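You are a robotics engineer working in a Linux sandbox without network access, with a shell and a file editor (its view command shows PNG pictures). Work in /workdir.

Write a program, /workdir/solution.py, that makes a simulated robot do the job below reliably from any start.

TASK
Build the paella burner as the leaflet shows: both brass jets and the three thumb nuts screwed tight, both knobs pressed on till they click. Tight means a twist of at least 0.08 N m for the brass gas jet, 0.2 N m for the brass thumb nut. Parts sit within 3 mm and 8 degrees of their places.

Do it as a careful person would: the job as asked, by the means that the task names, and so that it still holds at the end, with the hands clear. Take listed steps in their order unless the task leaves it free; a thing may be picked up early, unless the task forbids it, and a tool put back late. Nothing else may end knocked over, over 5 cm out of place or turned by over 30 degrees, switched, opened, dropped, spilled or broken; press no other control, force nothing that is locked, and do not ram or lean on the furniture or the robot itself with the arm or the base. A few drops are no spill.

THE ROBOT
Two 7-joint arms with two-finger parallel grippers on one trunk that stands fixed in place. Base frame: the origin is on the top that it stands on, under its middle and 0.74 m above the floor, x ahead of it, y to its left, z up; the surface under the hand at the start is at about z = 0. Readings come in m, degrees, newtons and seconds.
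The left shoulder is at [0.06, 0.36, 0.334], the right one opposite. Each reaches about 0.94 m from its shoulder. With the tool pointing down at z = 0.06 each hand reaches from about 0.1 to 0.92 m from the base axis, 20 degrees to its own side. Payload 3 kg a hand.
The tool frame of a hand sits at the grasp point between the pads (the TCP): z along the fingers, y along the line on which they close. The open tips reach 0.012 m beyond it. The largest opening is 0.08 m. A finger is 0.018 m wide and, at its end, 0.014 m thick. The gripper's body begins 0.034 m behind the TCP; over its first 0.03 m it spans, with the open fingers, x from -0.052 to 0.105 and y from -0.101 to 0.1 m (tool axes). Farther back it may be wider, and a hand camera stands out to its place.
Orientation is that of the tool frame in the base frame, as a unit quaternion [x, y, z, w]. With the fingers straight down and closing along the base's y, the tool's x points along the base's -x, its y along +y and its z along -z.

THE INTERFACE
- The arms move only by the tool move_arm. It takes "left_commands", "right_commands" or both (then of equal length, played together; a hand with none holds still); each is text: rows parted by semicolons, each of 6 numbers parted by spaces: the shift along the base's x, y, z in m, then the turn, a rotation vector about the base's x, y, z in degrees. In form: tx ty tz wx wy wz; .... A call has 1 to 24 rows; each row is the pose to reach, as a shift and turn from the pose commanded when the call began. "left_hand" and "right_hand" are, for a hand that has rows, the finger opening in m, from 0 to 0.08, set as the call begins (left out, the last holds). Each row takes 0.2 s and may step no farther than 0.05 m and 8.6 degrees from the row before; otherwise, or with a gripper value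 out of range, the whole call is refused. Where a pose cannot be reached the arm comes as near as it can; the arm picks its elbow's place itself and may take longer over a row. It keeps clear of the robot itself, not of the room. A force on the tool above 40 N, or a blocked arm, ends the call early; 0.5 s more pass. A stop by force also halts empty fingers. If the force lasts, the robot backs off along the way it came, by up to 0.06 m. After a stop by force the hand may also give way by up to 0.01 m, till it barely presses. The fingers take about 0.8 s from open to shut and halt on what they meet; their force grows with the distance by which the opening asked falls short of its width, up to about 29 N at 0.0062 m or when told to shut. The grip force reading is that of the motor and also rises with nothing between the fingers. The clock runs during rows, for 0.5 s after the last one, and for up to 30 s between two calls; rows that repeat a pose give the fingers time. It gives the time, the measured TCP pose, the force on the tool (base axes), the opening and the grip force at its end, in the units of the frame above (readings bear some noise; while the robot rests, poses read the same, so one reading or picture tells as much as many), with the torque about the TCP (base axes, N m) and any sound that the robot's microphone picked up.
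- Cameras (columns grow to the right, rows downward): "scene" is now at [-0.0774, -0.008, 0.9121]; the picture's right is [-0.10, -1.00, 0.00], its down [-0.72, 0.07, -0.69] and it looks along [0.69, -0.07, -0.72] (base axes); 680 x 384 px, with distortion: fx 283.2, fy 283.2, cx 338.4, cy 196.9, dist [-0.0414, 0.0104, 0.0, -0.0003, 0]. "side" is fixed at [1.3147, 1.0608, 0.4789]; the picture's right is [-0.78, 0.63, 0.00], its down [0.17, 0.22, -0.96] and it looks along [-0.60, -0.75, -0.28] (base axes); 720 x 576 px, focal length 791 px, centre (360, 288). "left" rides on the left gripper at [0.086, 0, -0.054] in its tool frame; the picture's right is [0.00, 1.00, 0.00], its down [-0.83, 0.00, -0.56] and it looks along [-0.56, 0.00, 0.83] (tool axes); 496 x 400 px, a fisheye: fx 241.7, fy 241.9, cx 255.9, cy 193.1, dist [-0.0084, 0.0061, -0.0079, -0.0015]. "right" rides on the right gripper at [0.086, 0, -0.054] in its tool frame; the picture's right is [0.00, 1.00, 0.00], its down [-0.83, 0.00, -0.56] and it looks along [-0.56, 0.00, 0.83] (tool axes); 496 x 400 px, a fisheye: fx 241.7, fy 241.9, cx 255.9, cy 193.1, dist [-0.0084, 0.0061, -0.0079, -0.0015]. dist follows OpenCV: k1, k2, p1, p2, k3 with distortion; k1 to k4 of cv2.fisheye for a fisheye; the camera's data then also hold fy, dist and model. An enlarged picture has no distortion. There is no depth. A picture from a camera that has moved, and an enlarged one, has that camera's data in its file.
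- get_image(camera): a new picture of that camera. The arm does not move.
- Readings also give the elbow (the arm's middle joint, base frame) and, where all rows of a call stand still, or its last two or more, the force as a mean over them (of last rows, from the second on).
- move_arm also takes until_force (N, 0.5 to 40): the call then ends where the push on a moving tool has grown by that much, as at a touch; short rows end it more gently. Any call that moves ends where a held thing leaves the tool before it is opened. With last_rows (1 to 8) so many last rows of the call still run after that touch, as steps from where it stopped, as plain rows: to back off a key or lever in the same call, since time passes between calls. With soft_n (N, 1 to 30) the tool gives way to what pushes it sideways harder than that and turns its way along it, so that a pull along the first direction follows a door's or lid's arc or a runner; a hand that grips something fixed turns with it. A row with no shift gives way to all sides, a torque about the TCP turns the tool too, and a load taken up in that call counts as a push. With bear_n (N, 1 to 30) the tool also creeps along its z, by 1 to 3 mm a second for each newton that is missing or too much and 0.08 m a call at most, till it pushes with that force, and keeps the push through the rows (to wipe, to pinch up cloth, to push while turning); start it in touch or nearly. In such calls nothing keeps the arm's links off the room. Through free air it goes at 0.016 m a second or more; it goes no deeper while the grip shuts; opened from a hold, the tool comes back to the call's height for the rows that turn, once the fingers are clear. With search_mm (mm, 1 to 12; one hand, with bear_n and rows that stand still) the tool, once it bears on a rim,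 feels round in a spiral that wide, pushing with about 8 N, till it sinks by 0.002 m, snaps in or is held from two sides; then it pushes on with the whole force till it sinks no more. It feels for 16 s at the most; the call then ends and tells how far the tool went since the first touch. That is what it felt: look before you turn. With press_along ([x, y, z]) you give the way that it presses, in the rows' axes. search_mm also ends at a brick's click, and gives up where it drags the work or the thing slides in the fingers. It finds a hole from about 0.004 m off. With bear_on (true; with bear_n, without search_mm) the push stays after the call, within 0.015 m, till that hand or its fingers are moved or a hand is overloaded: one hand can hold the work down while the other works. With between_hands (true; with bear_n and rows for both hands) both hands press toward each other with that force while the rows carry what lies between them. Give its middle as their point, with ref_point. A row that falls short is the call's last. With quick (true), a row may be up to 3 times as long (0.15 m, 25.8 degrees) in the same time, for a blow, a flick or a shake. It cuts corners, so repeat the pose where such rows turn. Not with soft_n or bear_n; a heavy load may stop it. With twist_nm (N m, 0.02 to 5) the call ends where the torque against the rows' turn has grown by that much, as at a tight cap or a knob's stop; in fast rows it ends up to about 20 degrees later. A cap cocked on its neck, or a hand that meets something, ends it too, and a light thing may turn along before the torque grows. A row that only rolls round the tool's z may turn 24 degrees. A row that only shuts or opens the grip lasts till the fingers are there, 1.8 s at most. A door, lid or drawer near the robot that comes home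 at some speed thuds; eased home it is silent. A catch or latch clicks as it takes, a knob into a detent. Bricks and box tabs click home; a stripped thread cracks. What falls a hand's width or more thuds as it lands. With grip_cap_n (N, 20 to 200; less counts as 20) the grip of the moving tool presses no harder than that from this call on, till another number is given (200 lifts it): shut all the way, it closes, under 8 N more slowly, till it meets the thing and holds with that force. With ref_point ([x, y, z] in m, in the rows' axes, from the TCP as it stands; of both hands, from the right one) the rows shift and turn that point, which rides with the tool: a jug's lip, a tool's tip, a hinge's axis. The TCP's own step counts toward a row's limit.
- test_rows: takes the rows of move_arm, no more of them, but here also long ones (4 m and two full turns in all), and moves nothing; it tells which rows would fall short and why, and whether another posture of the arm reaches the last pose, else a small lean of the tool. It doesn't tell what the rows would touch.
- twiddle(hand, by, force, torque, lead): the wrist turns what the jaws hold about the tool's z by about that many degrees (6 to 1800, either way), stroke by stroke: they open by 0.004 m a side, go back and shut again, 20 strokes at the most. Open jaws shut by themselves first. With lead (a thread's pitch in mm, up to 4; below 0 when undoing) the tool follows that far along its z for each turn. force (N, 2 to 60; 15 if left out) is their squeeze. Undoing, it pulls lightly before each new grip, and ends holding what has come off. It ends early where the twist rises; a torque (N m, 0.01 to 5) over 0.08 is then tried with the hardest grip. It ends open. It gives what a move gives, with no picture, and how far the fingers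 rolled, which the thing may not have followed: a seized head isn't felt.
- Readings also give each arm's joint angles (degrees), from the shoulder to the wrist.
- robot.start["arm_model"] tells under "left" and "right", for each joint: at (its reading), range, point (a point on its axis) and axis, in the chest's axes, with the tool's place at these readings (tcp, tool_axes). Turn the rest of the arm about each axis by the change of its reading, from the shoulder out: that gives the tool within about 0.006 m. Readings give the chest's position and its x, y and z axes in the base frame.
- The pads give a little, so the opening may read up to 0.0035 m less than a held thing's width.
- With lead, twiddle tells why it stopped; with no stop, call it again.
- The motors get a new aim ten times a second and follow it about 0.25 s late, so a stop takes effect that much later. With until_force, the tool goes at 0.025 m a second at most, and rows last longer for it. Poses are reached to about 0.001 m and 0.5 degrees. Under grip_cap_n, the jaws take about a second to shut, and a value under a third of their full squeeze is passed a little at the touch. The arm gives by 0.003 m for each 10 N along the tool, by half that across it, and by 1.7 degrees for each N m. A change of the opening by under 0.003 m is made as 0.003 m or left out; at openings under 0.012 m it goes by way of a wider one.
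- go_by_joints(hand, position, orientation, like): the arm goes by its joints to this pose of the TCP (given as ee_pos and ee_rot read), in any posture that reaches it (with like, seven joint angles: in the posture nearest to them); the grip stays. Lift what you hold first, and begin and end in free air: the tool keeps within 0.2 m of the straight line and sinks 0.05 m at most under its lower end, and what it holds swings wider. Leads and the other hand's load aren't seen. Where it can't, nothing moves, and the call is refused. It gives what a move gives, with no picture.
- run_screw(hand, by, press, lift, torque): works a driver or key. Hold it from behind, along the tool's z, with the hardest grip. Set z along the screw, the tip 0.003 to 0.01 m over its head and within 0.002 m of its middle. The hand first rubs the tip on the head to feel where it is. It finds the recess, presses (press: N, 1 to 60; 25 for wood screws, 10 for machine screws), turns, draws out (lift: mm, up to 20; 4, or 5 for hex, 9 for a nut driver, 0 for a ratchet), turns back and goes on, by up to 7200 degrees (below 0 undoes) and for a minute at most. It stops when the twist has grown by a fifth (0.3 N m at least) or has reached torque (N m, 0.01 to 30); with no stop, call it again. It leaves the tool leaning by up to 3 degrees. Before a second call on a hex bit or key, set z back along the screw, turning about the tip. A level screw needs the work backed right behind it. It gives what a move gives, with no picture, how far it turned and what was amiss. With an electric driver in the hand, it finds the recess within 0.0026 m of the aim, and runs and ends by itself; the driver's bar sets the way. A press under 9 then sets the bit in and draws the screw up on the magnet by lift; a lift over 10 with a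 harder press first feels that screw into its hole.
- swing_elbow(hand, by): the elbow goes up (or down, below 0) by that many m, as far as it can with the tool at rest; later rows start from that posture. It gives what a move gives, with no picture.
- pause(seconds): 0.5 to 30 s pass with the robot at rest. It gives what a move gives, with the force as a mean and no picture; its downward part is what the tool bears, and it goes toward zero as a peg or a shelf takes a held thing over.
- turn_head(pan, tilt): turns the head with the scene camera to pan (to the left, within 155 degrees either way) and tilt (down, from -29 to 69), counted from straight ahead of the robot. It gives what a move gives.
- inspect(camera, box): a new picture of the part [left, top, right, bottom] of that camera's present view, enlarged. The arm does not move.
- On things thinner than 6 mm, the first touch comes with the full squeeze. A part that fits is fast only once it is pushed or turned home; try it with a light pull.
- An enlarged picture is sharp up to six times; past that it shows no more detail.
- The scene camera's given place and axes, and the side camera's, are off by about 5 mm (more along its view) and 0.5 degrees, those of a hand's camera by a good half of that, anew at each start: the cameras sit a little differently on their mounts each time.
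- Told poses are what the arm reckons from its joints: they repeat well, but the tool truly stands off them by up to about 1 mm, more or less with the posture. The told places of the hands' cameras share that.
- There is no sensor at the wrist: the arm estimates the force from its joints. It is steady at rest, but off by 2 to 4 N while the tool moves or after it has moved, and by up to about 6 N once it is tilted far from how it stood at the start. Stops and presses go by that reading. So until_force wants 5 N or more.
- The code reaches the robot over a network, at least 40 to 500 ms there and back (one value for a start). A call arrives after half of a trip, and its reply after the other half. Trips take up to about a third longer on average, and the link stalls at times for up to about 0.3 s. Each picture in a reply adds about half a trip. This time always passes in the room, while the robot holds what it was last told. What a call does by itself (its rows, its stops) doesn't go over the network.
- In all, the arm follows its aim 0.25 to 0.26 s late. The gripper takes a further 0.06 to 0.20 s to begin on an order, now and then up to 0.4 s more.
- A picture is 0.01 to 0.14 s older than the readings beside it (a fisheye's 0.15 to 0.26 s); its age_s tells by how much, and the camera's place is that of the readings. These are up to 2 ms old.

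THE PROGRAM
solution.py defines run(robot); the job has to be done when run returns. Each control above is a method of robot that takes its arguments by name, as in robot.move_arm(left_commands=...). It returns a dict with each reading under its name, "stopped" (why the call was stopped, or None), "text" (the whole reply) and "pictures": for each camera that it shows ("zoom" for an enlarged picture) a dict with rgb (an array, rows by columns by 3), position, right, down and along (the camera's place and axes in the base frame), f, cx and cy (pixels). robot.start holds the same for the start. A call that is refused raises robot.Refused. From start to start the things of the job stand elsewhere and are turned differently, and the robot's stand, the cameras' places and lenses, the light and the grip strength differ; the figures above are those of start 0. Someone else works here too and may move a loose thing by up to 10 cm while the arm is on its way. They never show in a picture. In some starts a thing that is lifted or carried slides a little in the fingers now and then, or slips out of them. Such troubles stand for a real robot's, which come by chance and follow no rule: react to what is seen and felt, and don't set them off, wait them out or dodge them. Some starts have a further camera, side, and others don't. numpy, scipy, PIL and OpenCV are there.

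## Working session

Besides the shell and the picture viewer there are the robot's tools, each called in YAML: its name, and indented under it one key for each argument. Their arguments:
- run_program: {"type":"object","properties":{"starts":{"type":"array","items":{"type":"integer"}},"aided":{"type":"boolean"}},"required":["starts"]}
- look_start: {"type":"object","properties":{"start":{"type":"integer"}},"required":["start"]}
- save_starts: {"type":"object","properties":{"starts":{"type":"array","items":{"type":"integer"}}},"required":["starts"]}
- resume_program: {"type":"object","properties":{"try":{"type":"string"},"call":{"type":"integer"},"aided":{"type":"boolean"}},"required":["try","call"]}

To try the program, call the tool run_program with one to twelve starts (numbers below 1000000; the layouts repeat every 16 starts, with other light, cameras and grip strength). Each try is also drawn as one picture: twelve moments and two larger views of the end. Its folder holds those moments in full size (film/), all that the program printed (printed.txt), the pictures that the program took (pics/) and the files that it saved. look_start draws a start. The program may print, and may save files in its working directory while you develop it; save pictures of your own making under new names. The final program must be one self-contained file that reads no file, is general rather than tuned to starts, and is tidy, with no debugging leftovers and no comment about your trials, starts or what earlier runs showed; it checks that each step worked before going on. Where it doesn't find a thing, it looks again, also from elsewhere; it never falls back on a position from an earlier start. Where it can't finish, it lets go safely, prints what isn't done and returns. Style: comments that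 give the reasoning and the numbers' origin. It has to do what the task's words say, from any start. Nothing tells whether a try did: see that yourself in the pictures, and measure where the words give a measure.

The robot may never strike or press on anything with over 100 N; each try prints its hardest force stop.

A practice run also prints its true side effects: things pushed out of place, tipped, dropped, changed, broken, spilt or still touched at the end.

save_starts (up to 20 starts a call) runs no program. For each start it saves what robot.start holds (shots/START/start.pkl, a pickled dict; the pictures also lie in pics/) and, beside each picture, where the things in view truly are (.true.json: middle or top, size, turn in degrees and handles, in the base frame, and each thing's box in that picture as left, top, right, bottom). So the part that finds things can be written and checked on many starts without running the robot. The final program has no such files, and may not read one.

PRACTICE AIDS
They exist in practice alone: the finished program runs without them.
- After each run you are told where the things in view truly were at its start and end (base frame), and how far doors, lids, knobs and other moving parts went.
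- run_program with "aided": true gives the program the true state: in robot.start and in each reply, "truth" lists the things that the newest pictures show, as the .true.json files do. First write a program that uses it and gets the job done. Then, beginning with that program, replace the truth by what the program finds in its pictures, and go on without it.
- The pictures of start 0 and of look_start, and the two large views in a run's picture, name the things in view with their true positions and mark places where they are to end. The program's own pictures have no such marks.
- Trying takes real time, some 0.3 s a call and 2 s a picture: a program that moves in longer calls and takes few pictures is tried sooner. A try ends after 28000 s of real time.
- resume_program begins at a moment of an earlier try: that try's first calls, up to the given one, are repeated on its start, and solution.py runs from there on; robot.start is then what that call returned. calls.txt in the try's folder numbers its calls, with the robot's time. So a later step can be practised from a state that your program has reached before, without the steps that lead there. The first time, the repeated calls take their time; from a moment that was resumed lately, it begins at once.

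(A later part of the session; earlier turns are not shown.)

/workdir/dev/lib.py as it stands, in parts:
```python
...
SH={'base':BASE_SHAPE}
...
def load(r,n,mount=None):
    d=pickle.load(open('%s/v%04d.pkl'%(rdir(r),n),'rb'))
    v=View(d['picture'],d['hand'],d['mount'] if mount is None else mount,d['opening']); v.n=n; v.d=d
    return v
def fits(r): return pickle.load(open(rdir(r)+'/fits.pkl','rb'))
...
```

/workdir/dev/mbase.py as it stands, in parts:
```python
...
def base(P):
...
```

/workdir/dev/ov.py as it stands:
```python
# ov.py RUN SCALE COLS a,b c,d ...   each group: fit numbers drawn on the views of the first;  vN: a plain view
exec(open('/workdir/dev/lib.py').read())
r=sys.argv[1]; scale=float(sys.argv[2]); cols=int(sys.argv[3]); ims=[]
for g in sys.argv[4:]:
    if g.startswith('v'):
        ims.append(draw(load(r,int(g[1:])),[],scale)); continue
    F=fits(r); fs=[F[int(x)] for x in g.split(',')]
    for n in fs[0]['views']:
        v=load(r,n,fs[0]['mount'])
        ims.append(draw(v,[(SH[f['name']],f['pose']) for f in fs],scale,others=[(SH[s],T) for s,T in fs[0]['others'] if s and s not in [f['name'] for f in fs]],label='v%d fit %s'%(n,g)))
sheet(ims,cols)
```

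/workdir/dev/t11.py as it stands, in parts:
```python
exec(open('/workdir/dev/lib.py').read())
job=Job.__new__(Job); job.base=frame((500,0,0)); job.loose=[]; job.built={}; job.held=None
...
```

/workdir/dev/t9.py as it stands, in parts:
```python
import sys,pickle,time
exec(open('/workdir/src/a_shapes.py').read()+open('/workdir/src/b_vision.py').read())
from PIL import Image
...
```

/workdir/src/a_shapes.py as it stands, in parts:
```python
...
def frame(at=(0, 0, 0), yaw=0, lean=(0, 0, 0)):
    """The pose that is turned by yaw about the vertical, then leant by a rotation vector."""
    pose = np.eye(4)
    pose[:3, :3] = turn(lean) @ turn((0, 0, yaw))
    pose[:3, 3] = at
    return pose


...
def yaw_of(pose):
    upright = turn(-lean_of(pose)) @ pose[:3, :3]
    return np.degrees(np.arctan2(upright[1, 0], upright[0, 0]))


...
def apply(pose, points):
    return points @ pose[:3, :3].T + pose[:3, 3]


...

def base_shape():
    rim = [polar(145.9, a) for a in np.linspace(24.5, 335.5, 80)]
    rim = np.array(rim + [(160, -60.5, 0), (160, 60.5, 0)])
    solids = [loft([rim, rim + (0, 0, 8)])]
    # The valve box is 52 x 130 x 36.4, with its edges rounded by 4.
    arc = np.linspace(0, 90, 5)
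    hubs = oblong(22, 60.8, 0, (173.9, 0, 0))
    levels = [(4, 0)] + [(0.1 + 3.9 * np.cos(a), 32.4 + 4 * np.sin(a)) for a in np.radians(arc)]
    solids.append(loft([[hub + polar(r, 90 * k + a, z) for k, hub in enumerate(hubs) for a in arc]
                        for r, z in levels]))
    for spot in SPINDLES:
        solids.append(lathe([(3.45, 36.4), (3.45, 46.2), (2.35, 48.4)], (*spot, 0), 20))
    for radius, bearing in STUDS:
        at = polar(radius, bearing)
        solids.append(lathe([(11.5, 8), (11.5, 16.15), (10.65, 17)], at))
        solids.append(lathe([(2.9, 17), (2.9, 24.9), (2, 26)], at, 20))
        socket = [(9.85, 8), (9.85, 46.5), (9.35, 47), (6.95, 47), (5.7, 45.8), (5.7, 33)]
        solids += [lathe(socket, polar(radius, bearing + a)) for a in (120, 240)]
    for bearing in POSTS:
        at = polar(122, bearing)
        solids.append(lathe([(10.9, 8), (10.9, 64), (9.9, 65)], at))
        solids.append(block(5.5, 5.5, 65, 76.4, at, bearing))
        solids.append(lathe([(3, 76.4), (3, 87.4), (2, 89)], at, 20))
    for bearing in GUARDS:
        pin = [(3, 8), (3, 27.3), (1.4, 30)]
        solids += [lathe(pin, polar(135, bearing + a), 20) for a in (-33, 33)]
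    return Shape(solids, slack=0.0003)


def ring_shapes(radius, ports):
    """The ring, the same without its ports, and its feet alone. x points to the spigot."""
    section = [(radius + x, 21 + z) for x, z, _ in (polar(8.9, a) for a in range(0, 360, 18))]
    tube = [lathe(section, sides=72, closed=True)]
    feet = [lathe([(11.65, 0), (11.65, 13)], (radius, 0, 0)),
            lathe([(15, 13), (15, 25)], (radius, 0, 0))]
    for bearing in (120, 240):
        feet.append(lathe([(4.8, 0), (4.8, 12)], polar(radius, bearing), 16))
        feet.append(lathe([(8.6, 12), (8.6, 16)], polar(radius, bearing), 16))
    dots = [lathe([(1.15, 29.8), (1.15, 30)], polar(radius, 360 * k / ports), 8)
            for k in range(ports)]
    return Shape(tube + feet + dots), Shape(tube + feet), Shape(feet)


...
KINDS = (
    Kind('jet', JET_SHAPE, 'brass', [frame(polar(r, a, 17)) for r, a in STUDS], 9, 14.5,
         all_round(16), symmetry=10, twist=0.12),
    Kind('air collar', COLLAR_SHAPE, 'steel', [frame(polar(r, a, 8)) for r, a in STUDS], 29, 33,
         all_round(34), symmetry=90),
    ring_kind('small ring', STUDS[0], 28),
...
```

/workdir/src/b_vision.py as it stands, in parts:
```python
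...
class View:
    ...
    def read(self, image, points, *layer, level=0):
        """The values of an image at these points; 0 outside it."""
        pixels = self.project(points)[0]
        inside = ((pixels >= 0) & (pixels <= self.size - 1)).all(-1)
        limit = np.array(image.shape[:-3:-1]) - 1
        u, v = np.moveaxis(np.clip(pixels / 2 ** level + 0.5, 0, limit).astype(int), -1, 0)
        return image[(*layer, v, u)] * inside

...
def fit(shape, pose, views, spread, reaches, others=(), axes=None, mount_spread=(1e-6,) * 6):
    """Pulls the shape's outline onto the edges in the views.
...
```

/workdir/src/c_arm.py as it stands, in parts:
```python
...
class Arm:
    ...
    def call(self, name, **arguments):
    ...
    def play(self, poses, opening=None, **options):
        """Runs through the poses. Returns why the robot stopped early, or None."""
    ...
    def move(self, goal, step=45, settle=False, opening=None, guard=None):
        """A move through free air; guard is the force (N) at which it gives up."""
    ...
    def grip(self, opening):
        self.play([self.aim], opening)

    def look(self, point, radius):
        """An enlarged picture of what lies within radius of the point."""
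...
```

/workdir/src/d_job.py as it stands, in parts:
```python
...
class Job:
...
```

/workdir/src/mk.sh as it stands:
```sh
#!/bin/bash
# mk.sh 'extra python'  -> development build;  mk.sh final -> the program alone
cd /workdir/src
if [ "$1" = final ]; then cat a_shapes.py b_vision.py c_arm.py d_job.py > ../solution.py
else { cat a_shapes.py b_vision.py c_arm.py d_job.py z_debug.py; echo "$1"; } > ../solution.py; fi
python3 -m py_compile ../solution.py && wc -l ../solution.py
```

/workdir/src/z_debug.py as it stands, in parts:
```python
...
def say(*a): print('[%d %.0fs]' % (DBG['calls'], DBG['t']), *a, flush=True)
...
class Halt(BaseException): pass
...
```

resume_program:
  try: "011_start1"
  call: 36

```text
start 1: the program ran to its end; ended at 582 s after 205 calls; force stops 0; side effects: none; picture: runs/012_start1/film.png
truly, at the start (base frame, m): paella burner base middle [0.525, -0.075, 0.045], turned 90.0 degrees; air collar middle [0.657, -0.36, 0.022], turned 90.0 degrees; small burner ring middle [0.506, -0.386, 0.019], turned -30.0 degrees; air collar middle [0.657, -0.295, 0.022], turned 90.0 degrees; large burner ring middle [0.506, -0.384, 0.019], turned 30.0 degrees; iron pan rest middle [0.599, 0.178, 0.022], turned 90.0 degrees; wind guard middle [0.541, 0.199, 0.039], turned 90.0 degrees; iron pan rest middle [0.599, 0.3, 0.022], turned 90.0 degrees; wind guard middle [0.486, 0.199, 0.039], turned 90.0 degrees; iron pan rest middle [0.659, 0.178, 0.022], turned 90.0 degrees; wind guard middle [0.431, 0.199, 0.039], turned 90.0 degrees; brass gas jet middle [0.657, -0.475, 0.014], turned 90.0 degrees; red gas knob middle [0.659, 0.267, 0.015], turned 90.0 degrees; brass gas jet middle [0.657, -0.42, 0.014], turned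 90.0 degrees; red gas knob middle [0.659, 0.329, 0.015], turned 90.0 degrees; brass thumb nut middle [0.545, 0.329, 0.012], turned 90.0 degrees
truly, at the end (base frame, m): paella burner base middle [0.525, -0.075, 0.045], turned 90.0 degrees; air collar middle [0.533, -0.095, 0.028], turned -179.0 degrees; small burner ring middle [0.506, -0.386, 0.019], turned -30.0 degrees; air collar middle [0.657, -0.295, 0.022], turned 90.0 degrees; large burner ring middle [0.506, -0.383, 0.019], turned 30.0 degrees; iron pan rest middle [0.599, 0.178, 0.022], turned 90.0 degrees; wind guard middle [0.541, 0.199, 0.039], turned 90.0 degrees; iron pan rest middle [0.599, 0.3, 0.022], turned 90.0 degrees; wind guard middle [0.486, 0.199, 0.039], turned 90.0 degrees; iron pan rest middle [0.659, 0.178, 0.022], turned 90.0 degrees; wind guard middle [0.431, 0.199, 0.039], turned 90.0 degrees; brass gas jet middle [0.533, -0.095, 0.027], turned 90.0 degrees; red gas knob middle [0.659, 0.267, 0.015], turned 90.0 degrees; brass gas jet middle [0.574, -0.031, 0.027], turned -150.0 degrees; red gas knob middle [0.659, 0.329, 0.015], turned 90.0 degrees; brass thumb nut middle [0.545, 0.329, 0.012], turned 90.0 degrees
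0 -360.80 52.80) yaw -40.35 lean (0.03 -0.25) w 31.9 F [-1.4, -1.7, 0.4] T [0.36, -0.31, -0.14] []
[230 559s] picked w 31.9 (0.57 0.01 -34.33) yaw 39.80 lean (0.02 0.04) q [3.3, 34.0, -3.2, 116.0, 3.7, 30.0, 37.7] grip 32.0
[230 559s] == checkpoint insert
[231 561s] move_arm right {} (656.80 -360.80 152.10) yaw -40.35 lean (-0.04 -0.11) w 31.9 F [-2.8, 0.0, 0.8] T [0.31, -0.21, -0.01] []
[232 564s] move_arm right {} (532.60 -96.10 152.60) yaw 49.39 lean (0.41 -0.06) w 31.9 F [-2.7, -0.1, -0.4] T [0.34, -0.35, 0.17] []
[233 568s] move_arm right {'until_force': 12} (532.60 -95.50 81.70) yaw 49.39 lean (0.30 -0.11) w 31.9 F [-0.5, -2.3, 0.2] T [0.37, -0.32, 0.15] []
[235 568s]   fit#29 measure_held/line_up air collar [234, 235] (0.41 -0.38 -34.01) yaw 39.80 lean (-0.34 0.16) q 0.97
[235 568s]   fit#30 measure_base/line_up base [234, 235] (498.91 -75.03 0.06) yaw -0.52 lean (0.04 0.01) q 0.7
[236 572s] move_arm right {'until_force': 8} (532.70 -95.60 74.20) yaw 49.90 lean (0.26 -0.01) w 31.9 F [-0.7, -0.5, -0.2] T [0.18, -0.11, 0.26] []
[237 577s] move_arm right {'until_force': 6} (533.30 -95.70 43.80) yaw 49.90 lean (0.26 -0.01) w 31.7 F [-2.6, -1.3, 2.1] T [0.27, -0.4, 0.1] ["stopped in row 22 (right hand): the force on the tool changed by as much as was asked; the commanded pose now lies on the row's line, as far along as the tool got"]
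gap 1.7496782713294863
[238 578s] move_arm right {'right_hand': 0.041} (533.30 -95.70 43.80) yaw 49.90 lean (0.27 0.50) w 40.7 F [-3.2, -0.2, 1.5] T [0.3, -0.5, 0.09] []
[239 580s] move_arm right {'right_hand': 0.041} (533.00 -95.50 79.00) yaw 49.90 lean (0.27 0.50) w 40.7 F [-2.7, -1.5, 0.8] T [0.34, -0.39, -0.19] []
[241 580s]   fit#31 measure_base/check base [240, 241] (498.80 -75.33 0.06) yaw -0.52 lean (0.04 -0.01) q 0.76
[241 580s]   fit#32 check/install air collar [240, 241] (533.47 -95.28 10.04) yaw 89.48 lean (0.15 -0.07) q 0.94
check air collar 2.0236490543570476 0.9437109103544128
Traceback (most recent call last):
  File "solution.py", line 1235, in run
    try: _run(robot)
         ~~~~^^^^^^^
  File "solution.py", line 1147, in run
    job.build()
    ~~~~~~~~~^^
  File "solution.py", line 1141, in build
    self.install(kind)
    ~~~~~~~~~~~~^^^^^^
  File "solution.py", line 1211, in g
    r = f(self, *a, **k)
  File "solution.py", line 1135, in install
    raise Snag(f'the {kind.name} does not sit in its place')
<run_path>.Snag: the air collar does not sit in its place
[241 580s] real time 560 cpu 4 views 16
```

```bash
cd /workdir/runs/012_start1; grep -v 'detect' printed.txt | cut -c1-250 | sed 's/move_arm right //' | awk 'NR<22 || /twiddle|sector|gap|check|pick|fit/' | head -90
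```

```text
[36 0s] == checkpoint jet
[36 0s] == checkpoint insert
[37 104s] {} (656.20 -475.20 134.00) yaw -10.21 lean (0.10 -0.12) w 13.9 F [-2.4, -2.4, -0.5] T [0.55, -0.35, 0.11] []
[38 107s] {} (532.20 -95.70 134.50) yaw -9.98 lean (0.47 0.07) w 13.9 F [0.3, -1.9, 0.5] T [0.35, -0.06, 0.14] []
[39 113s] {'until_force': 12} (532.40 -94.60 52.10) yaw -9.98 lean (0.47 0.07) w 13.9 F [-1.8, -1.8, 2.9] T [0.43, -0.28, 0.08] []
[41 113s]   fit#1 measure_held/line_up jet [40, 41] (-0.22 -0.14 -16.64) yaw 9.77 lean (0.14 -0.50) q 0.85
[41 113s]   fit#2 measure_base/line_up base [40, 41] (499.04 -74.81 0.16) yaw -0.59 lean (0.05 0.01) q 0.77
[42 116s] {'until_force': 8} (533.70 -95.20 45.60) yaw -10.44 lean (0.03 0.34) w 13.9 F [-2.1, -1.5, 1.9] T [0.32, -0.36, 0.25] []
[43 118s] {'until_force': 6} (533.50 -95.20 36.80) yaw -10.44 lean (0.03 0.34) w 13.9 F [-1.6, -2.4, 1.7] T [0.56, -0.33, 0.13] ["stopped in row 7 (right hand): the force on the tool changed by as much as was asked; the commanded pose 
gap 3.0246181994045642
[44 119s] {'right_hand': 0.0225} (533.50 -95.30 36.80) yaw -10.44 lean (0.03 0.34) w 22.9 F [-1.8, -2.7, 1.7] T [0.63, -0.33, 0.02] []
sector -10.329998650500666 -80.32999865050067
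[45 121s] {} (533.40 -95.20 36.80) yaw -10.44 lean (0.03 0.34) w 22.9 F [-1.5, -2.6, 1.8] T [0.62, -0.3, 0.01] []
[46 122s] {'right_hand': 0.0} (533.40 -95.40 36.80) yaw -10.44 lean (0.03 0.34) w 13.9 F [-2.2, -3.4, 1.5] T [0.58, -0.3, 0.01] []
[47 124s] {} (533.30 -95.40 36.60) yaw -80.34 lean (0.15 0.18) w 13.9 F [-3.7, -1.0, 4.3] T [0.2, -0.37, 0.06] []
[48 125s] {'right_hand': 0.0225} (533.10 -95.60 35.70) yaw -80.34 lean (0.15 0.18) w 22.9 F [-2.3, -0.7, 1.8] T [0.26, -0.2, 0.08] []
[49 126s] {} (533.40 -95.60 36.40) yaw -9.87 lean (-0.22 0.13) w 22.9 F [-4.0, -1.4, 1.7] T [0.36, -0.46, 0.09] []
[50 128s] {'right_hand': 0.0} (533.20 -95.60 36.30) yaw -9.98 lean (-0.10 0.12) w 13.9 F [-4.6, -2.8, 0.6] T [0.34, -0.48, 0.15] []
[51 129s] {} (533.10 -95.60 36.20) yaw -80.51 lean (0.15 0.17) w 13.9 F [-1.9, -1.2, 1.2] T [0.33, -0.3, 0.1] []
[52 131s] {'right_hand': 0.0225} (533.10 -95.70 36.10) yaw -80.34 lean (0.15 0.18) w 22.9 F [-1.3, -1.0, 1.1] T [0.3, -0.31, 0.11] []
[53 133s] {} (533.40 -94.80 36.10) yaw -9.87 lean (-0.02 -0.23) w 22.9 F [-2.2, -2.5, 1.7] T [0.39, -0.3, 0.07] []
[118 243s] twiddle right {'hand': 'right', 'by': np.float64(55.0), 'lead': 1, 'torque': 0.12} (532.90 -95.20 33.30) yaw -64.11 lean (-0.25 0.02) w 23.9 F [-2.2, -1.2, 0.7] T [0.4, -0.3, 0.07] ['fingers rolled: 55.0', 'strokes: 2']
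[120 260s] twiddle right {'hand': 'right', 'by': np.float64(55.0), 'lead': 1, 'torque': 0.12} (533.10 -95.60 33.30) yaw -71.61 lean (0.32 0.05) w 23.9 F [-3.7, -0.4, 1.6] T [0.22, -0.63, -0.03] ['fingers rolled: 55.0', 'strokes: 2']
[122 274s] twiddle right {'hand': 'right', 'by': np.float64(55.0), 'lead': 1, 'torque': 0.12} (533.90 -96.10 33.40) yaw -31.21 lean (-0.08 0.14) w 24.1 F [-1.0, -0.5, 1.3] T [0.19, -0.16, 0.08] ['fingers rolled: 11.0', 'strokes: 2', 'stopped: the twi
[125 276s]   fit#3 measure_base/check base [124, 125] (498.98 -75.11 0.26) yaw -0.50 lean (0.07 -0.03) q 0.8
[125 276s]   fit#4 check/install jet [124, 125] (533.22 -95.40 17.32) yaw -0.50 lean (0.31 0.31) q 0.82
check jet 0.2212747747627569 0.8246445497630331
[125 276s] == checkpoint jet
[128 281s] pick jet right seat 1 merit 0.1 (657.81 -420.48 19.59) yaw -10.55 lean (-0.03 -0.04) -> (575.55 -31.82 33.35) yaw 109.50 lean (0.07 -0.03)
[131 288s]   fit#12 measure_loose/pick jet [131] (657.12 -420.60 4.66) yaw -0.55 lean (-0.11 -0.22) q 0.79
[131 288s]   fit#14 measure_loose/pick jet [128, 131] (657.30 -420.63 4.51) yaw -0.56 lean (-0.08 -0.34) q 0.81
[135 296s] picked w 14.0 (0.26 0.02 -15.79) yaw 10.11 lean (0.07 0.00) q [2.4, 36.8, -7.7, 114.8, 9.4, 28.7, -1.4] grip 32.2
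[135 296s] == checkpoint insert
[140 306s]   fit#16 measure_held/line_up jet [139, 140] (0.13 -0.10 -16.18) yaw 10.11 lean (0.35 0.53) q 0.86
[140 306s]   fit#17 measure_base/line_up base [139, 140] (498.41 -74.18 0.10) yaw -0.53 lean (0.02 0.00) q 0.68
gap 3.6108621779499828
sector 149.2850069663762 54.28500696637619
[205 422s] twiddle right {'hand': 'right', 'by': 75, 'lead': 1, 'torque': 0.12} (574.80 -31.50 32.40) yaw 74.47 lean (0.00 0.00) w 23.6 F [-1.8, -0.4, -0.2] T [0.33, -0.3, 0.1] ['fingers rolled: 75.0', 'strokes: 2']
[207 442s] twiddle right {'hand': 'right', 'by': 75, 'lead': 1, 'torque': 0.12} (574.70 -31.40 33.50) yaw 74.63 lean (0.00 0.00) w 23.4 F [-2.0, -1.4, 0.4] T [0.25, -0.31, 0.09] ['fingers rolled: 75.0', 'strokes: 3']
[209 462s] twiddle right {'hand': 'right', 'by': 75, 'lead': 1, 'torque': 0.12} (574.60 -31.30 33.40) yaw 98.44 lean (0.41 -0.05) w 23.9 F [-2.9, 0.3, 0.5] T [0.17, -0.35, 0.1] ['fingers rolled: 75.0', 'strokes: 2']
[211 481s] twiddle right {'hand': 'right', 'by': 75, 'lead': 1, 'torque': 0.12} (574.50 -31.80 33.50) yaw 74.89 lean (-0.04 -0.32) w 23.4 F [-0.2, -0.1, 0.4] T [0.29, -0.2, 0.06] ['fingers rolled: 75.0', 'strokes: 3']
[213 499s] twiddle right {'hand': 'right', 'by': 75, 'lead': 1, 'torque': 0.12} (574.50 -33.00 32.60) yaw 75.46 lean (0.00 0.00) w 23.6 F [-1.2, -2.1, -1.2] T [0.49, -0.29, 0.03] ['fingers rolled: 75.0', 'strokes: 2']
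[215 518s] twiddle right {'hand': 'right', 'by': 75, 'lead': 1, 'torque': 0.12} (574.40 -31.70 33.40) yaw 64.01 lean (0.22 -0.13) w 23.2 F [-2.7, -1.2, -1.1] T [0.41, -0.43, -0.03] ['fingers rolled: 75.0', 'strokes: 3']
[217 537s] twiddle right {'hand': 'right', 'by': 75, 'lead': 1, 'torque': 0.12} (574.70 -32.30 33.40) yaw 86.76 lean (-0.16 0.00) w 24.1 F [-2.5, -1.0, 1.2] T [0.43, -0.46, 0.1] ['fingers rolled: 56.0', 'strokes: 2', 'stopped: the twist at the wrist 
[220 539s]   fit#18 measure_base/check base [219, 220] (498.38 -74.57 0.13) yaw -0.54 lean (0.04 -0.00) q 0.72
[220 539s]   fit#19 check/install jet [219, 220] (575.04 -31.55 17.35) yaw 119.45 lean (-0.38 -0.10) q 0.85
check jet 0.31189456235684454 0.8470588235294118
[220 539s] == checkpoint air collar
[223 545s] pick air collar right seat 0 merit 6.8 (658.89 -360.29 35.10) yaw -40.55 lean (-0.21 0.32) -> (532.83 -94.93 42.11) yaw 49.46 lean (0.04 -0.00)
[226 552s]   fit#25 measure_loose/pick air collar [226] (657.43 -360.76 3.73) yaw -0.54 lean (0.14 -0.10) q 0.96
[226 552s]   fit#27 measure_loose/pick air collar [223, 226] (657.42 -360.74 3.77) yaw -0.54 lean (0.11 -0.13) q 0.88
[230 559s] picked w 31.9 (0.57 0.01 -34.33) yaw 39.80 lean (0.02 0.04) q [3.3, 34.0, -3.2, 116.0, 3.7, 30.0, 37.7] grip 32.0
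[230 559s] == checkpoint insert
[235 568s]   fit#29 measure_held/line_up air collar [234, 235] (0.41 -0.38 -34.01) yaw 39.80 lean (-0.34 0.16) q 0.97
[235 568s]   fit#30 measure_base/line_up base [234, 235] (498.91 -75.03 0.06) yaw -0.52 lean (0.04 0.01) q 0.7
gap 1.7496782713294863
[241 580s]   fit#31 measure_base/check base [240, 241] (498.80 -75.33 0.06) yaw -0.52 lean (0.04 -0.01) q 0.76
[241 580s]   fit#32 check/install air collar [240, 241] (533.47 -95.28 10.04) yaw 89.48 lean (0.15 -0.07) q 0.94
check air collar 2.0236490543570476 0.9437109103544128
```

```bash
cd /workdir/dev; python3 ov.py 012_start1 1.2 2 30,29 32,31
```

```text
(no output)
```

View /workdir/dev/m.png

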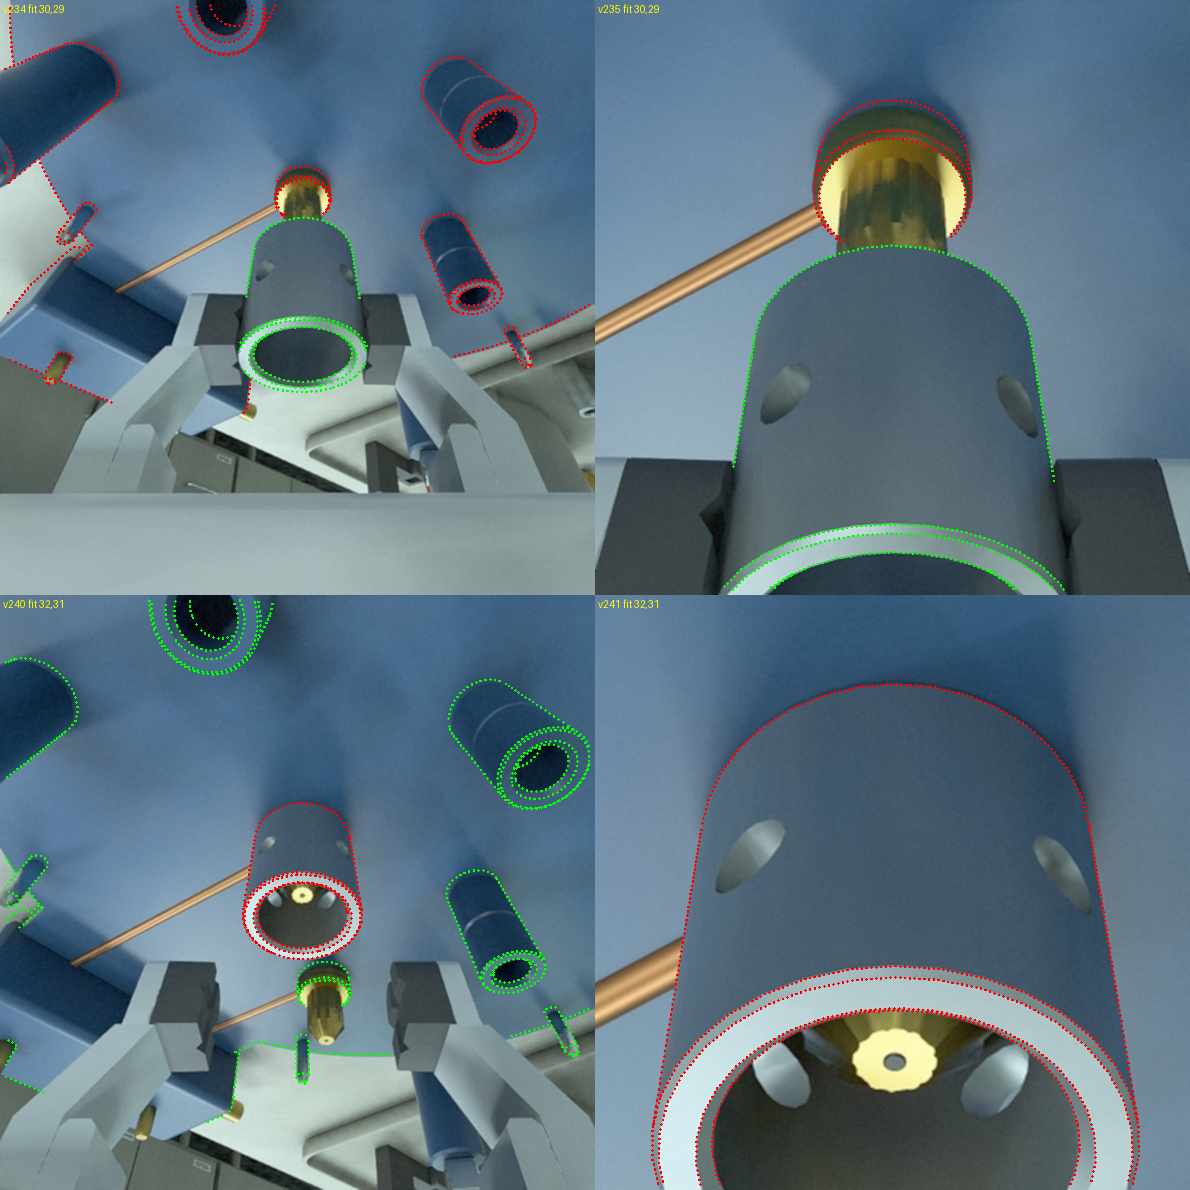

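```bash
cd /workdir/runs/012_start1; grep -E '^\[[0-9]+ [0-9]+s\] (move_arm|twiddle)' printed.txt | sed 's/move_arm right //' | awk '{n=substr($1,2)+0} (n>=45 && n<=122) || (n>=144 && n<=218)' | grep 'w 1[34]' | grep -v right_hand | cut -c1-150
```

```text
[47 124s] {} (533.30 -95.40 36.60) yaw -80.34 lean (0.15 0.18) w 13.9 F [-3.7, -1.0, 4.3] T [0.2, -0.37, 0.06] []
[51 129s] {} (533.10 -95.60 36.20) yaw -80.51 lean (0.15 0.17) w 13.9 F [-1.9, -1.2, 1.2] T [0.33, -0.3, 0.1] []
[55 136s] {} (533.20 -95.30 35.60) yaw -80.59 lean (0.00 0.00) w 14.0 F [-2.4, -1.2, 0.6] T [0.31, -0.36, 0.05] []
[59 141s] {} (533.10 -95.30 35.70) yaw -80.51 lean (0.00 0.00) w 13.7 F [-2.1, -1.2, 0.7] T [0.27, -0.42, 0.12] []
[63 148s] {} (533.10 -95.20 35.50) yaw -80.43 lean (0.25 -0.06) w 14.2 F [-3.4, -2.2, 1.0] T [0.3, -0.48, 0.02] []
[67 153s] {} (533.10 -95.80 35.20) yaw -80.51 lean (0.31 0.19) w 13.7 F [-3.3, -1.8, 1.7] T [0.09, -0.36, 0.1] []
[71 159s] {} (533.20 -95.00 35.10) yaw -80.51 lean (0.07 0.09) w 14.0 F [-3.2, -0.3, 0.7] T [0.28, -0.38, 0.15] []
[75 165s] {} (533.30 -95.80 34.90) yaw -80.10 lean (0.26 -0.22) w 13.9 F [-1.8, -2.3, 2.8] T [0.44, -0.21, 0.07] []
[79 171s] {} (533.30 -95.70 34.80) yaw -80.34 lean (0.06 0.25) w 14.0 F [-2.6, -1.6, 0.3] T [0.55, -0.34, 0.13] []
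[83 177s] {} (533.40 -95.50 34.60) yaw -80.59 lean (0.32 0.03) w 14.0 F [-1.1, -1.0, 0.6] T [0.22, -0.21, 0.02] []
[87 183s] {} (533.40 -95.40 34.40) yaw -80.34 lean (0.31 0.19) w 13.9 F [-2.9, -0.6, 1.3] T [0.17, -0.42, 0.1] []
[91 189s] {} (533.20 -95.10 34.30) yaw -80.34 lean (0.09 -0.07) w 14.0 F [-5.4, 0.2, -0.4] T [0.32, -0.58, 0.11] []
[95 195s] {} (533.20 -95.40 34.10) yaw -80.18 lean (0.26 -0.22) w 13.7 F [-3.0, -0.5, 1.1] T [0.34, -0.4, 0.24] []
[99 200s] {} (533.30 -95.60 33.90) yaw -80.34 lean (0.24 0.10) w 14.2 F [-3.6, 0.1, -0.7] T [0.18, -0.39, 0.08] []
[103 206s] {} (533.20 -94.90 33.60) yaw -80.43 lean (0.09 -0.07) w 13.7 F [-2.2, -0.2, 1.1] T [0.18, -0.29, 0.2] []
[107 213s] {} (533.40 -95.60 33.90) yaw -80.43 lean (0.16 0.01) w 14.0 F [-2.0, -4.5, 5.0] T [0.43, -0.21, 0.28] []
[111 220s] {} (533.10 -95.50 33.30) yaw -80.18 lean (0.25 -0.06) w 14.0 F [-2.4, -0.8, 3.1] T [0.07, -0.36, 0.09] []
[115 225s] {} (533.00 -95.50 33.30) yaw -80.34 lean (0.15 0.18) w 14.0 F [-3.7, -4.3, 3.2] T [0.4, -0.22, 0.23] []
[144 315s] {} (575.20 -31.30 36.90) yaw 149.26 lean (0.11 -0.03) w 22.9 F [-1.0, -2.7, 1.4] T [0.36, -0.29, -0.03] []
[146 318s] {} (574.90 -31.50 36.80) yaw 54.10 lean (-0.05 0.10) w 13.7 F [-4.4, -3.6, 2.4] T [0.37, -0.28, 0.12] []
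[148 321s] {} (575.30 -31.10 36.10) yaw 149.62 lean (-0.17 -0.19) w 22.7 F [-1.3, -1.6, 2.0] T [0.45, -0.32, 0.12] []
[150 324s] {} (574.60 -31.60 35.70) yaw 54.26 lean (-0.05 0.10) w 14.0 F [-4.9, -4.6, 1.9] T [0.44, -0.39, 0.16] []
[152 328s] {} (575.40 -31.10 36.00) yaw 149.98 lean (-0.06 -0.22) w 22.0 F [-1.2, -1.5, 0.5] T [0.35, -0.34, 0.15] []
[154 331s] {} (574.60 -31.80 35.60) yaw 54.26 lean (0.15 0.21) w 14.0 F [-3.2, -5.4, 2.8] T [0.32, -0.37, 0.19] []
[156 335s] {} (574.80 -30.70 35.70) yaw 149.87 lean (-0.11 0.03) w 22.1 F [-0.9, -0.5, 0.1] T [0.18, -0.32, -0.02] []
[158 338s] {} (574.70 -31.20 35.30) yaw 54.51 lean (-0.15 0.05) w 14.2 F [-4.2, -2.8, 2.1] T [0.44, -0.54, 0.04] []
[160 342s] {} (575.00 -30.90 35.40) yaw 149.51 lean (-0.20 -0.30) w 22.1 F [-2.0, -2.4, 0.9] T [0.48, -0.3, 0.15] []
[162 344s] {} (574.60 -31.30 35.20) yaw 54.41 lean (0.10 0.05) w 14.2 F [-4.5, -4.4, 2.0] T [0.28, -0.28, 0.17] []
[164 348s] {} (575.00 -30.90 34.90) yaw 149.62 lean (-0.14 -0.08) w 22.1 F [-0.2, -1.9, 3.7] T [0.26, -0.08, 0.05] []
[166 351s] {} (574.60 -31.50 34.70) yaw 54.26 lean (0.05 -0.10) w 14.0 F [-2.2, -1.8, 1.8] T [0.28, -0.34, 0.03] []
[168 354s] {} (575.40 -31.00 34.70) yaw 149.87 lean (-0.17 -0.19) w 22.1 F [-1.0, -1.4, 2.2] T [0.26, -0.29, 0.02] []
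[170 358s] {} (574.70 -31.70 34.20) yaw 54.26 lean (-0.05 0.10) w 14.0 F [-3.2, -4.1, 1.6] T [0.14, -0.42, 0.23] []
[172 362s] {} (575.40 -30.90 35.00) yaw 149.84 lean (-0.06 -0.22) w 23.0 F [-3.2, -3.1, -2.3] T [0.5, -0.43, -0.07] []
[174 365s] {} (574.80 -31.40 34.60) yaw 54.51 lean (0.10 0.05) w 13.7 F [-5.5, -5.5, 3.2] T [0.36, -0.19, 0.23] []
[176 368s] {} (575.10 -30.80 34.00) yaw 149.73 lean (-0.11 0.03) w 22.7 F [-5.5, 0.0, 0.0] T [0.27, -0.65, 0.09] []
[178 372s] {} (574.60 -31.50 33.60) yaw 54.41 lean (0.00 0.00) w 13.7 F [-2.3, -4.9, 1.8] T [0.43, -0.11, 0.0] []
[180 375s] {} (575.30 -30.50 33.70) yaw 149.51 lean (-0.14 -0.08) w 22.7 F [-2.5, -1.3, -0.1] T [0.19, -0.28, 0.1] []
[182 378s] {} (574.70 -31.40 33.80) yaw 54.41 lean (0.10 0.05) w 13.9 F [-3.6, -6.1, 0.8] T [0.33, -0.51, 0.12] []
[184 382s] {} (575.00 -30.20 33.70) yaw 149.73 lean (-0.14 -0.08) w 22.9 F [-3.5, -0.7, 0.9] T [0.36, -0.53, 0.12] []
[186 385s] {} (574.80 -31.50 33.30) yaw 54.41 lean (0.10 0.05) w 14.0 F [-1.3, 0.2, 1.8] T [0.34, -0.17, 0.0] []
[188 388s] {} (574.60 -31.20 33.70) yaw 149.98 lean (-0.14 -0.08) w 22.0 F [-1.8, -1.6, 1.6] T [0.43, -0.31, 0.06] []
[190 391s] {} (575.20 -30.70 33.50) yaw 54.26 lean (0.05 -0.10) w 13.7 F [-1.9, -4.4, 1.9] T [0.44, -0.34, 0.14] []
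[192 394s] {} (575.40 -30.80 33.20) yaw 149.73 lean (0.05 -0.25) w 22.7 F [-1.4, 0.0, 2.3] T [0.1, -0.22, -0.03] []
[194 398s] {} (575.30 -30.40 33.30) yaw 54.10 lean (0.00 0.00) w 13.7 F [-3.8, -0.6, 3.7] T [0.1, -0.39, 0.23] []
[196 401s] {} (574.70 -30.90 33.60) yaw 149.40 lean (-0.20 -0.30) w 22.7 F [-3.5, -0.2, 1.6] T [0.27, -0.46, 0.01] []
[198 404s] {} (575.10 -30.60 33.60) yaw 54.26 lean (-0.10 -0.05) w 13.7 F [-3.6, -2.4, 3.8] T [0.44, -0.17, 0.0] []
[200 408s] {} (574.70 -30.70 33.10) yaw 149.51 lean (-0.22 0.06) w 22.7 F [-3.5, -1.9, 2.6] T [0.34, -0.37, 0.0] []
[202 411s] {} (575.50 -30.50 33.70) yaw 54.10 lean (0.15 -0.05) w 13.9 F [-3.3, -0.1, 3.1] T [0.27, -0.48, 0.19] []
[204 414s] {} (575.70 -31.10 32.60) yaw 149.62 lean (0.22 -0.06) w 22.7 F [-1.4, -1.0, 2.2] T [0.2, -0.25, 0.04] []
[206 424s] {} (575.10 -31.50 33.30) yaw 149.40 lean (0.08 -0.14) w 23.6 F [-1.4, -1.9, 0.7] T [0.39, -0.26, 0.15] []
[208 444s] {} (575.20 -31.70 32.80) yaw 149.98 lean (-0.17 -0.19) w 23.4 F [-3.3, -0.3, 0.4] T [0.28, -0.36, 0.12] []
[210 463s] {} (575.00 -31.00 33.10) yaw 149.26 lean (-0.42 -0.24) w 23.9 F [-2.6, -0.9, -0.1] T [0.24, -0.36, 0.06] []
[212 482s] {} (575.70 -30.30 33.00) yaw 149.73 lean (-0.41 0.23) w 23.4 F [-3.1, 0.4, 0.6] T [0.06, -0.51, 0.0] []
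[214 502s] {} (575.10 -30.50 33.50) yaw 149.26 lean (0.19 -0.17) w 23.6 F [-1.2, -1.2, 0.2] T [0.44, -0.43, -0.03] []
[216 520s] {} (575.50 -30.80 32.60) yaw 149.40 lean (-0.11 0.03) w 23.2 F [-0.4, 0.4, -0.1] T [0.07, -0.27, 0.09] []
```

```bash
cd /workdir/dev; cat > t12.py <<'EOF'
exec(open('/workdir/dev/lib.py').read())
src=open('/workdir/src/a_shapes.py').read()
body=src[src.index('def base_shape'):src.index('def ring_shapes')]
F=fits('012_start1'); F1=fits('011_start1')
for top in (8,9,9.5,10,10.5):
    b=body.replace(', 8), (',', %g), ('%top).replace('(0, 0, 8)','(0, 0, %g)'%top)
    exec(b); S=base_shape(); out=[]
    for r,f in [('012_start1',F[i]) for i in (2,3,17,18,30,31)]+[('011_start1',f) for f in F1 if f['who'].startswith('calib')]:
        vs=[load(r,n,f['mount'].copy()) for n in f['views']]
        p,q=fit(S,f['pose'],vs,(3,3,1,.1,.1,1),(1.5,1,.7),[(SH[s],T) for s,T in f['others'] if s])
        out.append('%.3f z%.2f'%(q,p[2,3]))
    print(top,out)
EOF
python3 t12.py
```

```text
8 ['0.769 z0.17', '0.807 z0.27', '0.695 z0.08', '0.722 z0.12', '0.702 z0.08', '0.748 z0.07', '0.779 z0.01', '0.801 z0.02']
9 ['0.818 z0.18', '0.851 z0.26', '0.768 z0.00', '0.790 z0.08', '0.730 z0.08', '0.774 z0.07', '0.761 z-0.43', '0.783 z-0.46']
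9.5 ['0.822 z0.17', '0.832 z0.25', '0.781 z-0.01', '0.750 z0.15', '0.741 z0.03', '0.776 z0.03', '0.732 z-0.56', '0.758 z-0.65']
10 ['0.820 z0.17', '0.823 z0.24', '0.774 z0.06', '0.766 z0.21', '0.743 z0.02', '0.752 z0.06', '0.710 z-0.34', '0.728 z-0.74']
10.5 ['0.793 z0.18', '0.802 z0.25', '0.735 z0.05', '0.718 z0.12', '0.717 z0.06', '0.795 z0.06', '0.677 z-0.10', '0.705 z-0.19']
```

```bash
cd /workdir/runs/012_start1; head -3 calls.txt; sed -n '34,40p' calls.txt; tail -3 calls.txt; ls *.pkl | tr '\n' ' '; grep -E 'twiddle' printed.txt | cut -c150-400
```

```text
1 2.2 s move_arm
2 4.8 s move_arm
3 5.2 s inspect
34 99.3 s move_arm
35 100.7 s move_arm
36 102.1 s move_arm
37 103.7 s move_arm
38 107.1 s move_arm
39 112.7 s move_arm
40 113.0 s inspect
239 580.5 s move_arm
240 580.8 s inspect
241 581.2 s inspect
c0036.pkl c0125.pkl c0135.pkl c0220.pkl c0230.pkl fits.pkl v0040.pkl v0041.pkl v0124.pkl v0125.pkl v0128.pkl v0131.pkl v0139.pkl v0140.pkl v0219.pkl v0220.pkl v0223.pkl v0226.pkl v0234.pkl v0235.pkl v0240.pkl v0241.pkl .9 F [-2.2, -1.2, 0.7] T [0.4, -0.3, 0.07] ['fingers rolled: 55.0', 'strokes: 2']
9 F [-3.7, -0.4, 1.6] T [0.22, -0.63, -0.03] ['fingers rolled: 55.0', 'strokes: 2']
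.1 F [-1.0, -0.5, 1.3] T [0.19, -0.16, 0.08] ['fingers rolled: 11.0', 'strokes: 2', 'stopped: the twist at the wrist rose to the torque asked for']
, -0.2] T [0.33, -0.3, 0.1] ['fingers rolled: 75.0', 'strokes: 2']
, 0.4] T [0.25, -0.31, 0.09] ['fingers rolled: 75.0', 'strokes: 3']
, 0.5] T [0.17, -0.35, 0.1] ['fingers rolled: 75.0', 'strokes: 2']
.1, 0.4] T [0.29, -0.2, 0.06] ['fingers rolled: 75.0', 'strokes: 3']
, -1.2] T [0.49, -0.29, 0.03] ['fingers rolled: 75.0', 'strokes: 2']
2, -1.1] T [0.41, -0.43, -0.03] ['fingers rolled: 75.0', 'strokes: 3']
0, 1.2] T [0.43, -0.46, 0.1] ['fingers rolled: 56.0', 'strokes: 2', 'stopped: the twist at the wrist rose to the torque asked for']
```

```bash
cd /workdir/src; cat > /workdir/dev/x1.py <<'EOF'
RESUME='/workdir/runs/012_start1/c0220.pkl'
def build(job):
    arm=job.arms[0]; kind=KINDS[0]
    mid=apply(job.base@kind.seats[1], kind.grasps[0][:3,3])
    def tz(tag):
        a=[arm.call('pause',seconds=s)['right_wrist_torque'][2] for s in (0.5,0.5,2,2)]
        arm.play([arm.aim]*6); b=arm.last['right_wrist_torque'][2]
        say(tag,'yaw %.1f'%yaw_of(arm.pose),a,b,arm.last['right_wrist_force'])
    arm.move(frame(mid+(0,0,30),145),opening=22.5); arm.move(frame(mid,145),step=4,guard=10)
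    for rep in range(3):
        arm.move(frame(mid,145)); tz('open ccw')
        arm.move(frame(mid,130)); tz('open cw')
        arm.grip(0); tz('shut')
        arm.look(mid,14)
        arm.move(frame(mid,115)); tz('shut cw')
        arm.look(mid,14)
        arm.move(frame(mid,100)); tz('shut cw')
        arm.look(mid,14)
        arm.grip(22.5); tz('opened')
        arm.move(frame(mid,85)); tz('open cw')
    for tw in (0.08,0.12,0.16,0.2):
        for shut in (0,1):
            arm.grip(22.5); arm.move(frame(mid,145)); arm.move(frame(mid,135))
            if shut: arm.grip(0)
            r=arm.play([frame(mid,135-3*k) for k in range(1,21)],twist_nm=tw)
            say('twist',tw,'shut',shut,'yaw %.1f'%yaw_of(arm.pose),r)
    arm.grip(22.5)
    raise Halt()
Job.build=build
EOF
./mk.sh "$(cat /workdir/dev/x1.py)"
```

```text
1269 ../solution.py
```

resume_program:
  try: "012_start1"
  call: 220

```text
start 1: the program ran to its end; ended at 842 s after 174 calls; force stops 0; side effects: none; picture: runs/013_start1/film.png
truly, at the start (base frame, m): paella burner base middle [0.525, -0.075, 0.045], turned 90.0 degrees; air collar middle [0.657, -0.36, 0.022], turned 90.0 degrees; small burner ring middle [0.506, -0.386, 0.019], turned -30.0 degrees; air collar middle [0.657, -0.295, 0.022], turned 90.0 degrees; large burner ring middle [0.506, -0.384, 0.019], turned 30.0 degrees; iron pan rest middle [0.599, 0.178, 0.022], turned 90.0 degrees; wind guard middle [0.541, 0.199, 0.039], turned 90.0 degrees; iron pan rest middle [0.599, 0.3, 0.022], turned 90.0 degrees; wind guard middle [0.486, 0.199, 0.039], turned 90.0 degrees; iron pan rest middle [0.659, 0.178, 0.022], turned 90.0 degrees; wind guard middle [0.431, 0.199, 0.039], turned 90.0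 degrees; brass gas jet middle [0.657, -0.475, 0.014], turned 90.0 degrees; red gas knob middle [0.659, 0.267, 0.015], turned 90.0 degrees; brass gas jet middle [0.657, -0.42, 0.014], turned 90.0 degrees; red gas knob middle [0.659, 0.329, 0.015], turned 90.0 degrees; brass thumb nut middle [0.545, 0.329, 0.012], turned 90.0 degrees
truly, at the end (base frame, m): paella burner base middle [0.525, -0.075, 0.045], turned 90.0 degrees; air collar middle [0.657, -0.36, 0.022], turned 90.0 degrees; small burner ring middle [0.506, -0.386, 0.019], turned -30.0 degrees; air collar middle [0.657, -0.295, 0.022], turned 90.0 degrees; large burner ring middle [0.506, -0.383, 0.019], turned 30.0 degrees; iron pan rest middle [0.599, 0.178, 0.022], turned 90.0 degrees; wind guard middle [0.541, 0.199, 0.039], turned 90.0 degrees; iron pan rest middle [0.599, 0.3, 0.022], turned 90.0 degrees; wind guard middle [0.486, 0.199, 0.039], turned 90.0 degrees; iron pan rest middle [0.659, 0.178, 0.022], turned 90.0 degrees; wind guard middle [0.431, 0.199, 0.039], turned 90.0 degrees; brass gas jet middle [0.533, -0.095, 0.027], turned 90.0 degrees; red gas knob middle [0.659, 0.267, 0.015], turned 90.0 degrees; brass gas jet middle [0.574, -0.031, 0.027], turned -150.0 degrees; red gas knob middle [0.659, 0.329, 0.015], turned 90.0 degrees; brass thumb nut middle [0.545, 0.329, 0.012], turned 90.0 degrees
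33.30) yaw 134.20 lean (-0.19 -0.17) w 13.9 F [-3.8, -0.8, 0.5] T [0.27, -0.66, 0.02] ['stopped in row 2 (right hand): the torque grew by the amount asked; the commanded pose is now the measured one']
[366 797s] twist 0.08 shut 1 yaw 134.2 stopped in row 2 (right hand): the torque grew by the amount asked; the commanded pose is now the measured one
[370 802s] move_arm right {'twist_nm': 0.12} (575.20 -31.30 32.60) yaw 120.92 lean (-0.06 -0.10) w 22.9 F [-1.5, -0.5, 1.0] T [0.26, -0.12, 0.1] ['stopped in row 6 (right hand): the torque grew by the amount asked; the commanded pose is now the measured one']
[370 802s] twist 0.12 shut 0 yaw 120.9 stopped in row 6 (right hand): the torque grew by the amount asked; the commanded pose is now the measured one
[375 808s] move_arm right {'twist_nm': 0.12} (574.90 -31.70 33.50) yaw 133.33 lean (-0.20 -0.17) w 13.9 F [-3.4, -1.2, 0.8] T [0.39, -0.47, -0.01] ['stopped in row 2 (right hand): the torque grew by the amount asked; the commanded pose is now the measured one']
[375 808s] twist 0.12 shut 1 yaw 133.3 stopped in row 2 (right hand): the torque grew by the amount asked; the commanded pose is now the measured one
[379 817s] move_arm right {'twist_nm': 0.16} (575.40 -31.80 32.90) yaw 80.02 lean (0.34 0.13) w 22.9 F [-0.7, 1.1, -1.5] T [0.17, -0.2, 0.02] ['stopped in row 20 (right hand): the torque grew by the amount asked; the commanded pose is now the measured one']
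[379 817s] twist 0.16 shut 0 yaw 80.0 stopped in row 20 (right hand): the torque grew by the amount asked; the commanded pose is now the measured one
[384 824s] move_arm right {'twist_nm': 0.16} (574.60 -31.40 33.30) yaw 128.56 lean (-0.05 -0.10) w 14.0 F [-3.3, -2.6, 0.5] T [0.46, -0.41, 0.09] ['stopped in row 3 (right hand): the torque grew by the amount asked; the commanded pose is now the measured one']
[384 824s] twist 0.16 shut 1 yaw 128.6 stopped in row 3 (right hand): the torque grew by the amount asked; the commanded pose is now the measured one
[388 834s] twist 0.2 shut 0 yaw 75.0 None
[393 840s] move_arm right {'twist_nm': 0.2} (575.20 -32.00 33.20) yaw 132.97 lean (-0.21 0.09) w 14.0 F [-1.5, -3.6, 1.6] T [0.67, -0.34, -0.01] ['stopped in row 3 (right hand): the torque grew by the amount asked; the commanded pose is now the measured one']
[393 840s] twist 0.2 shut 1 yaw 133.0 stopped in row 3 (right hand): the torque grew by the amount asked; the commanded pose is now the measured one
[394 842s] halted
[394 842s] real time 292 cpu 1 views 9
```

```bash
cd /workdir/runs/013_start1; grep -v 'move_arm\|pause' printed.txt | cut -c1-200; grep -m3 pause printed.txt | cut -c1-300; ls *.pkl | tr '\n' ' '
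```

```text
[228 556s] open ccw yaw 145.2 [0.08, 0.08, 0.08, 0.08] 0.08 [-1.8, -3.4, 0.3]
[234 567s] open cw yaw 130.2 [0.22, 0.23, 0.21, 0.23] 0.22 [-2.8, -1.5, 1.3]
[240 579s] shut yaw 130.2 [0.18, 0.17, 0.19, 0.2] 0.21 [-4.3, -2.7, 2.0]
[247 590s] shut cw yaw 115.0 [0.19, 0.16, 0.11, 0.11] 0.12 [-5.1, -3.3, 1.8]
[254 602s] shut cw yaw 100.0 [0.12, 0.12, 0.11, 0.1] 0.11 [-3.9, -2.4, 3.0]
[261 614s] opened yaw 100.0 [0.17, 0.17, 0.17, 0.17] 0.16 [-0.8, -1.1, 2.2]
[267 625s] open cw yaw 85.1 [0.09, 0.09, 0.09, 0.08] 0.09 [-0.4, -1.0, 0.5]
[273 637s] open ccw yaw 145.1 [-0.01, -0.01, -0.01, -0.01] -0.01 [-0.5, -2.5, 0.1]
[279 648s] open cw yaw 130.3 [0.08, 0.07, 0.07, 0.07] 0.07 [-1.2, -3.1, -0.8]
[285 660s] shut yaw 130.3 [0.11, 0.11, 0.12, 0.12] 0.13 [-3.8, -5.0, -0.1]
[292 671s] shut cw yaw 115.4 [0.23, 0.22, 0.2, 0.19] 0.18 [-6.5, -2.8, 3.2]
[299 683s] shut cw yaw 100.4 [0.27, 0.26, 0.26, 0.25] 0.25 [-1.3, 0.2, 1.7]
[306 695s] opened yaw 100.4 [0.24, 0.24, 0.23, 0.24] 0.24 [-1.1, -1.8, 1.1]
[312 706s] open cw yaw 85.4 [0.07, 0.07, 0.07, 0.07] 0.07 [-2.4, -1.0, 2.7]
[318 718s] open ccw yaw 145.2 [0.05, 0.05, 0.05, 0.05] 0.04 [-1.9, -1.8, -0.1]
[324 729s] open cw yaw 130.5 [0.18, 0.18, 0.18, 0.17] 0.18 [-1.9, -3.0, 0.6]
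[330 740s] shut yaw 130.5 [0.14, 0.15, 0.16, 0.16] 0.17 [-3.8, -4.6, 1.0]
[337 752s] shut cw yaw 115.2 [0.2, 0.2, 0.19, 0.2] 0.2 [-3.6, -3.2, -0.5]
[344 764s] shut cw yaw 100.3 [-0.05, -0.09, -0.1, -0.09] -0.08 [-4.4, -3.1, 1.9]
[351 776s] opened yaw 100.3 [-0.03, -0.03, -0.02, -0.02] -0.02 [-3.0, -1.6, 1.0]
[357 787s] open cw yaw 85.4 [-0.01, 0.0, -0.01, 0.0] 0.01 [-4.3, -1.0, 0.5]
[361 792s] twist 0.08 shut 0 yaw 131.2 stopped in row 3 (right hand): the torque grew by the amount asked; the commanded pose is now the measured one
[366 797s] twist 0.08 shut 1 yaw 134.2 stopped in row 2 (right hand): the torque grew by the amount asked; the commanded pose is now the measured one
[370 802s] twist 0.12 shut 0 yaw 120.9 stopped in row 6 (right hand): the torque grew by the amount asked; the commanded pose is now the measured one
[375 808s] twist 0.12 shut 1 yaw 133.3 stopped in row 2 (right hand): the torque grew by the amount asked; the commanded pose is now the measured one
[379 817s] twist 0.16 shut 0 yaw 80.0 stopped in row 20 (right hand): the torque grew by the amount asked; the commanded pose is now the measured one
[384 824s] twist 0.16 shut 1 yaw 128.6 stopped in row 3 (right hand): the torque grew by the amount asked; the commanded pose is now the measured one
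[388 834s] twist 0.2 shut 0 yaw 75.0 None
[393 840s] twist 0.2 shut 1 yaw 133.0 stopped in row 3 (right hand): the torque grew by the amount asked; the commanded pose is now the measured one
[394 842s] halted
[394 842s] real time 292 cpu 1 views 9
fits.pkl v0241.pkl v0248.pkl v0255.pkl v0286.pkl v0293.pkl v0300.pkl v0331.pkl v0338.pkl v0345.pkl 
```

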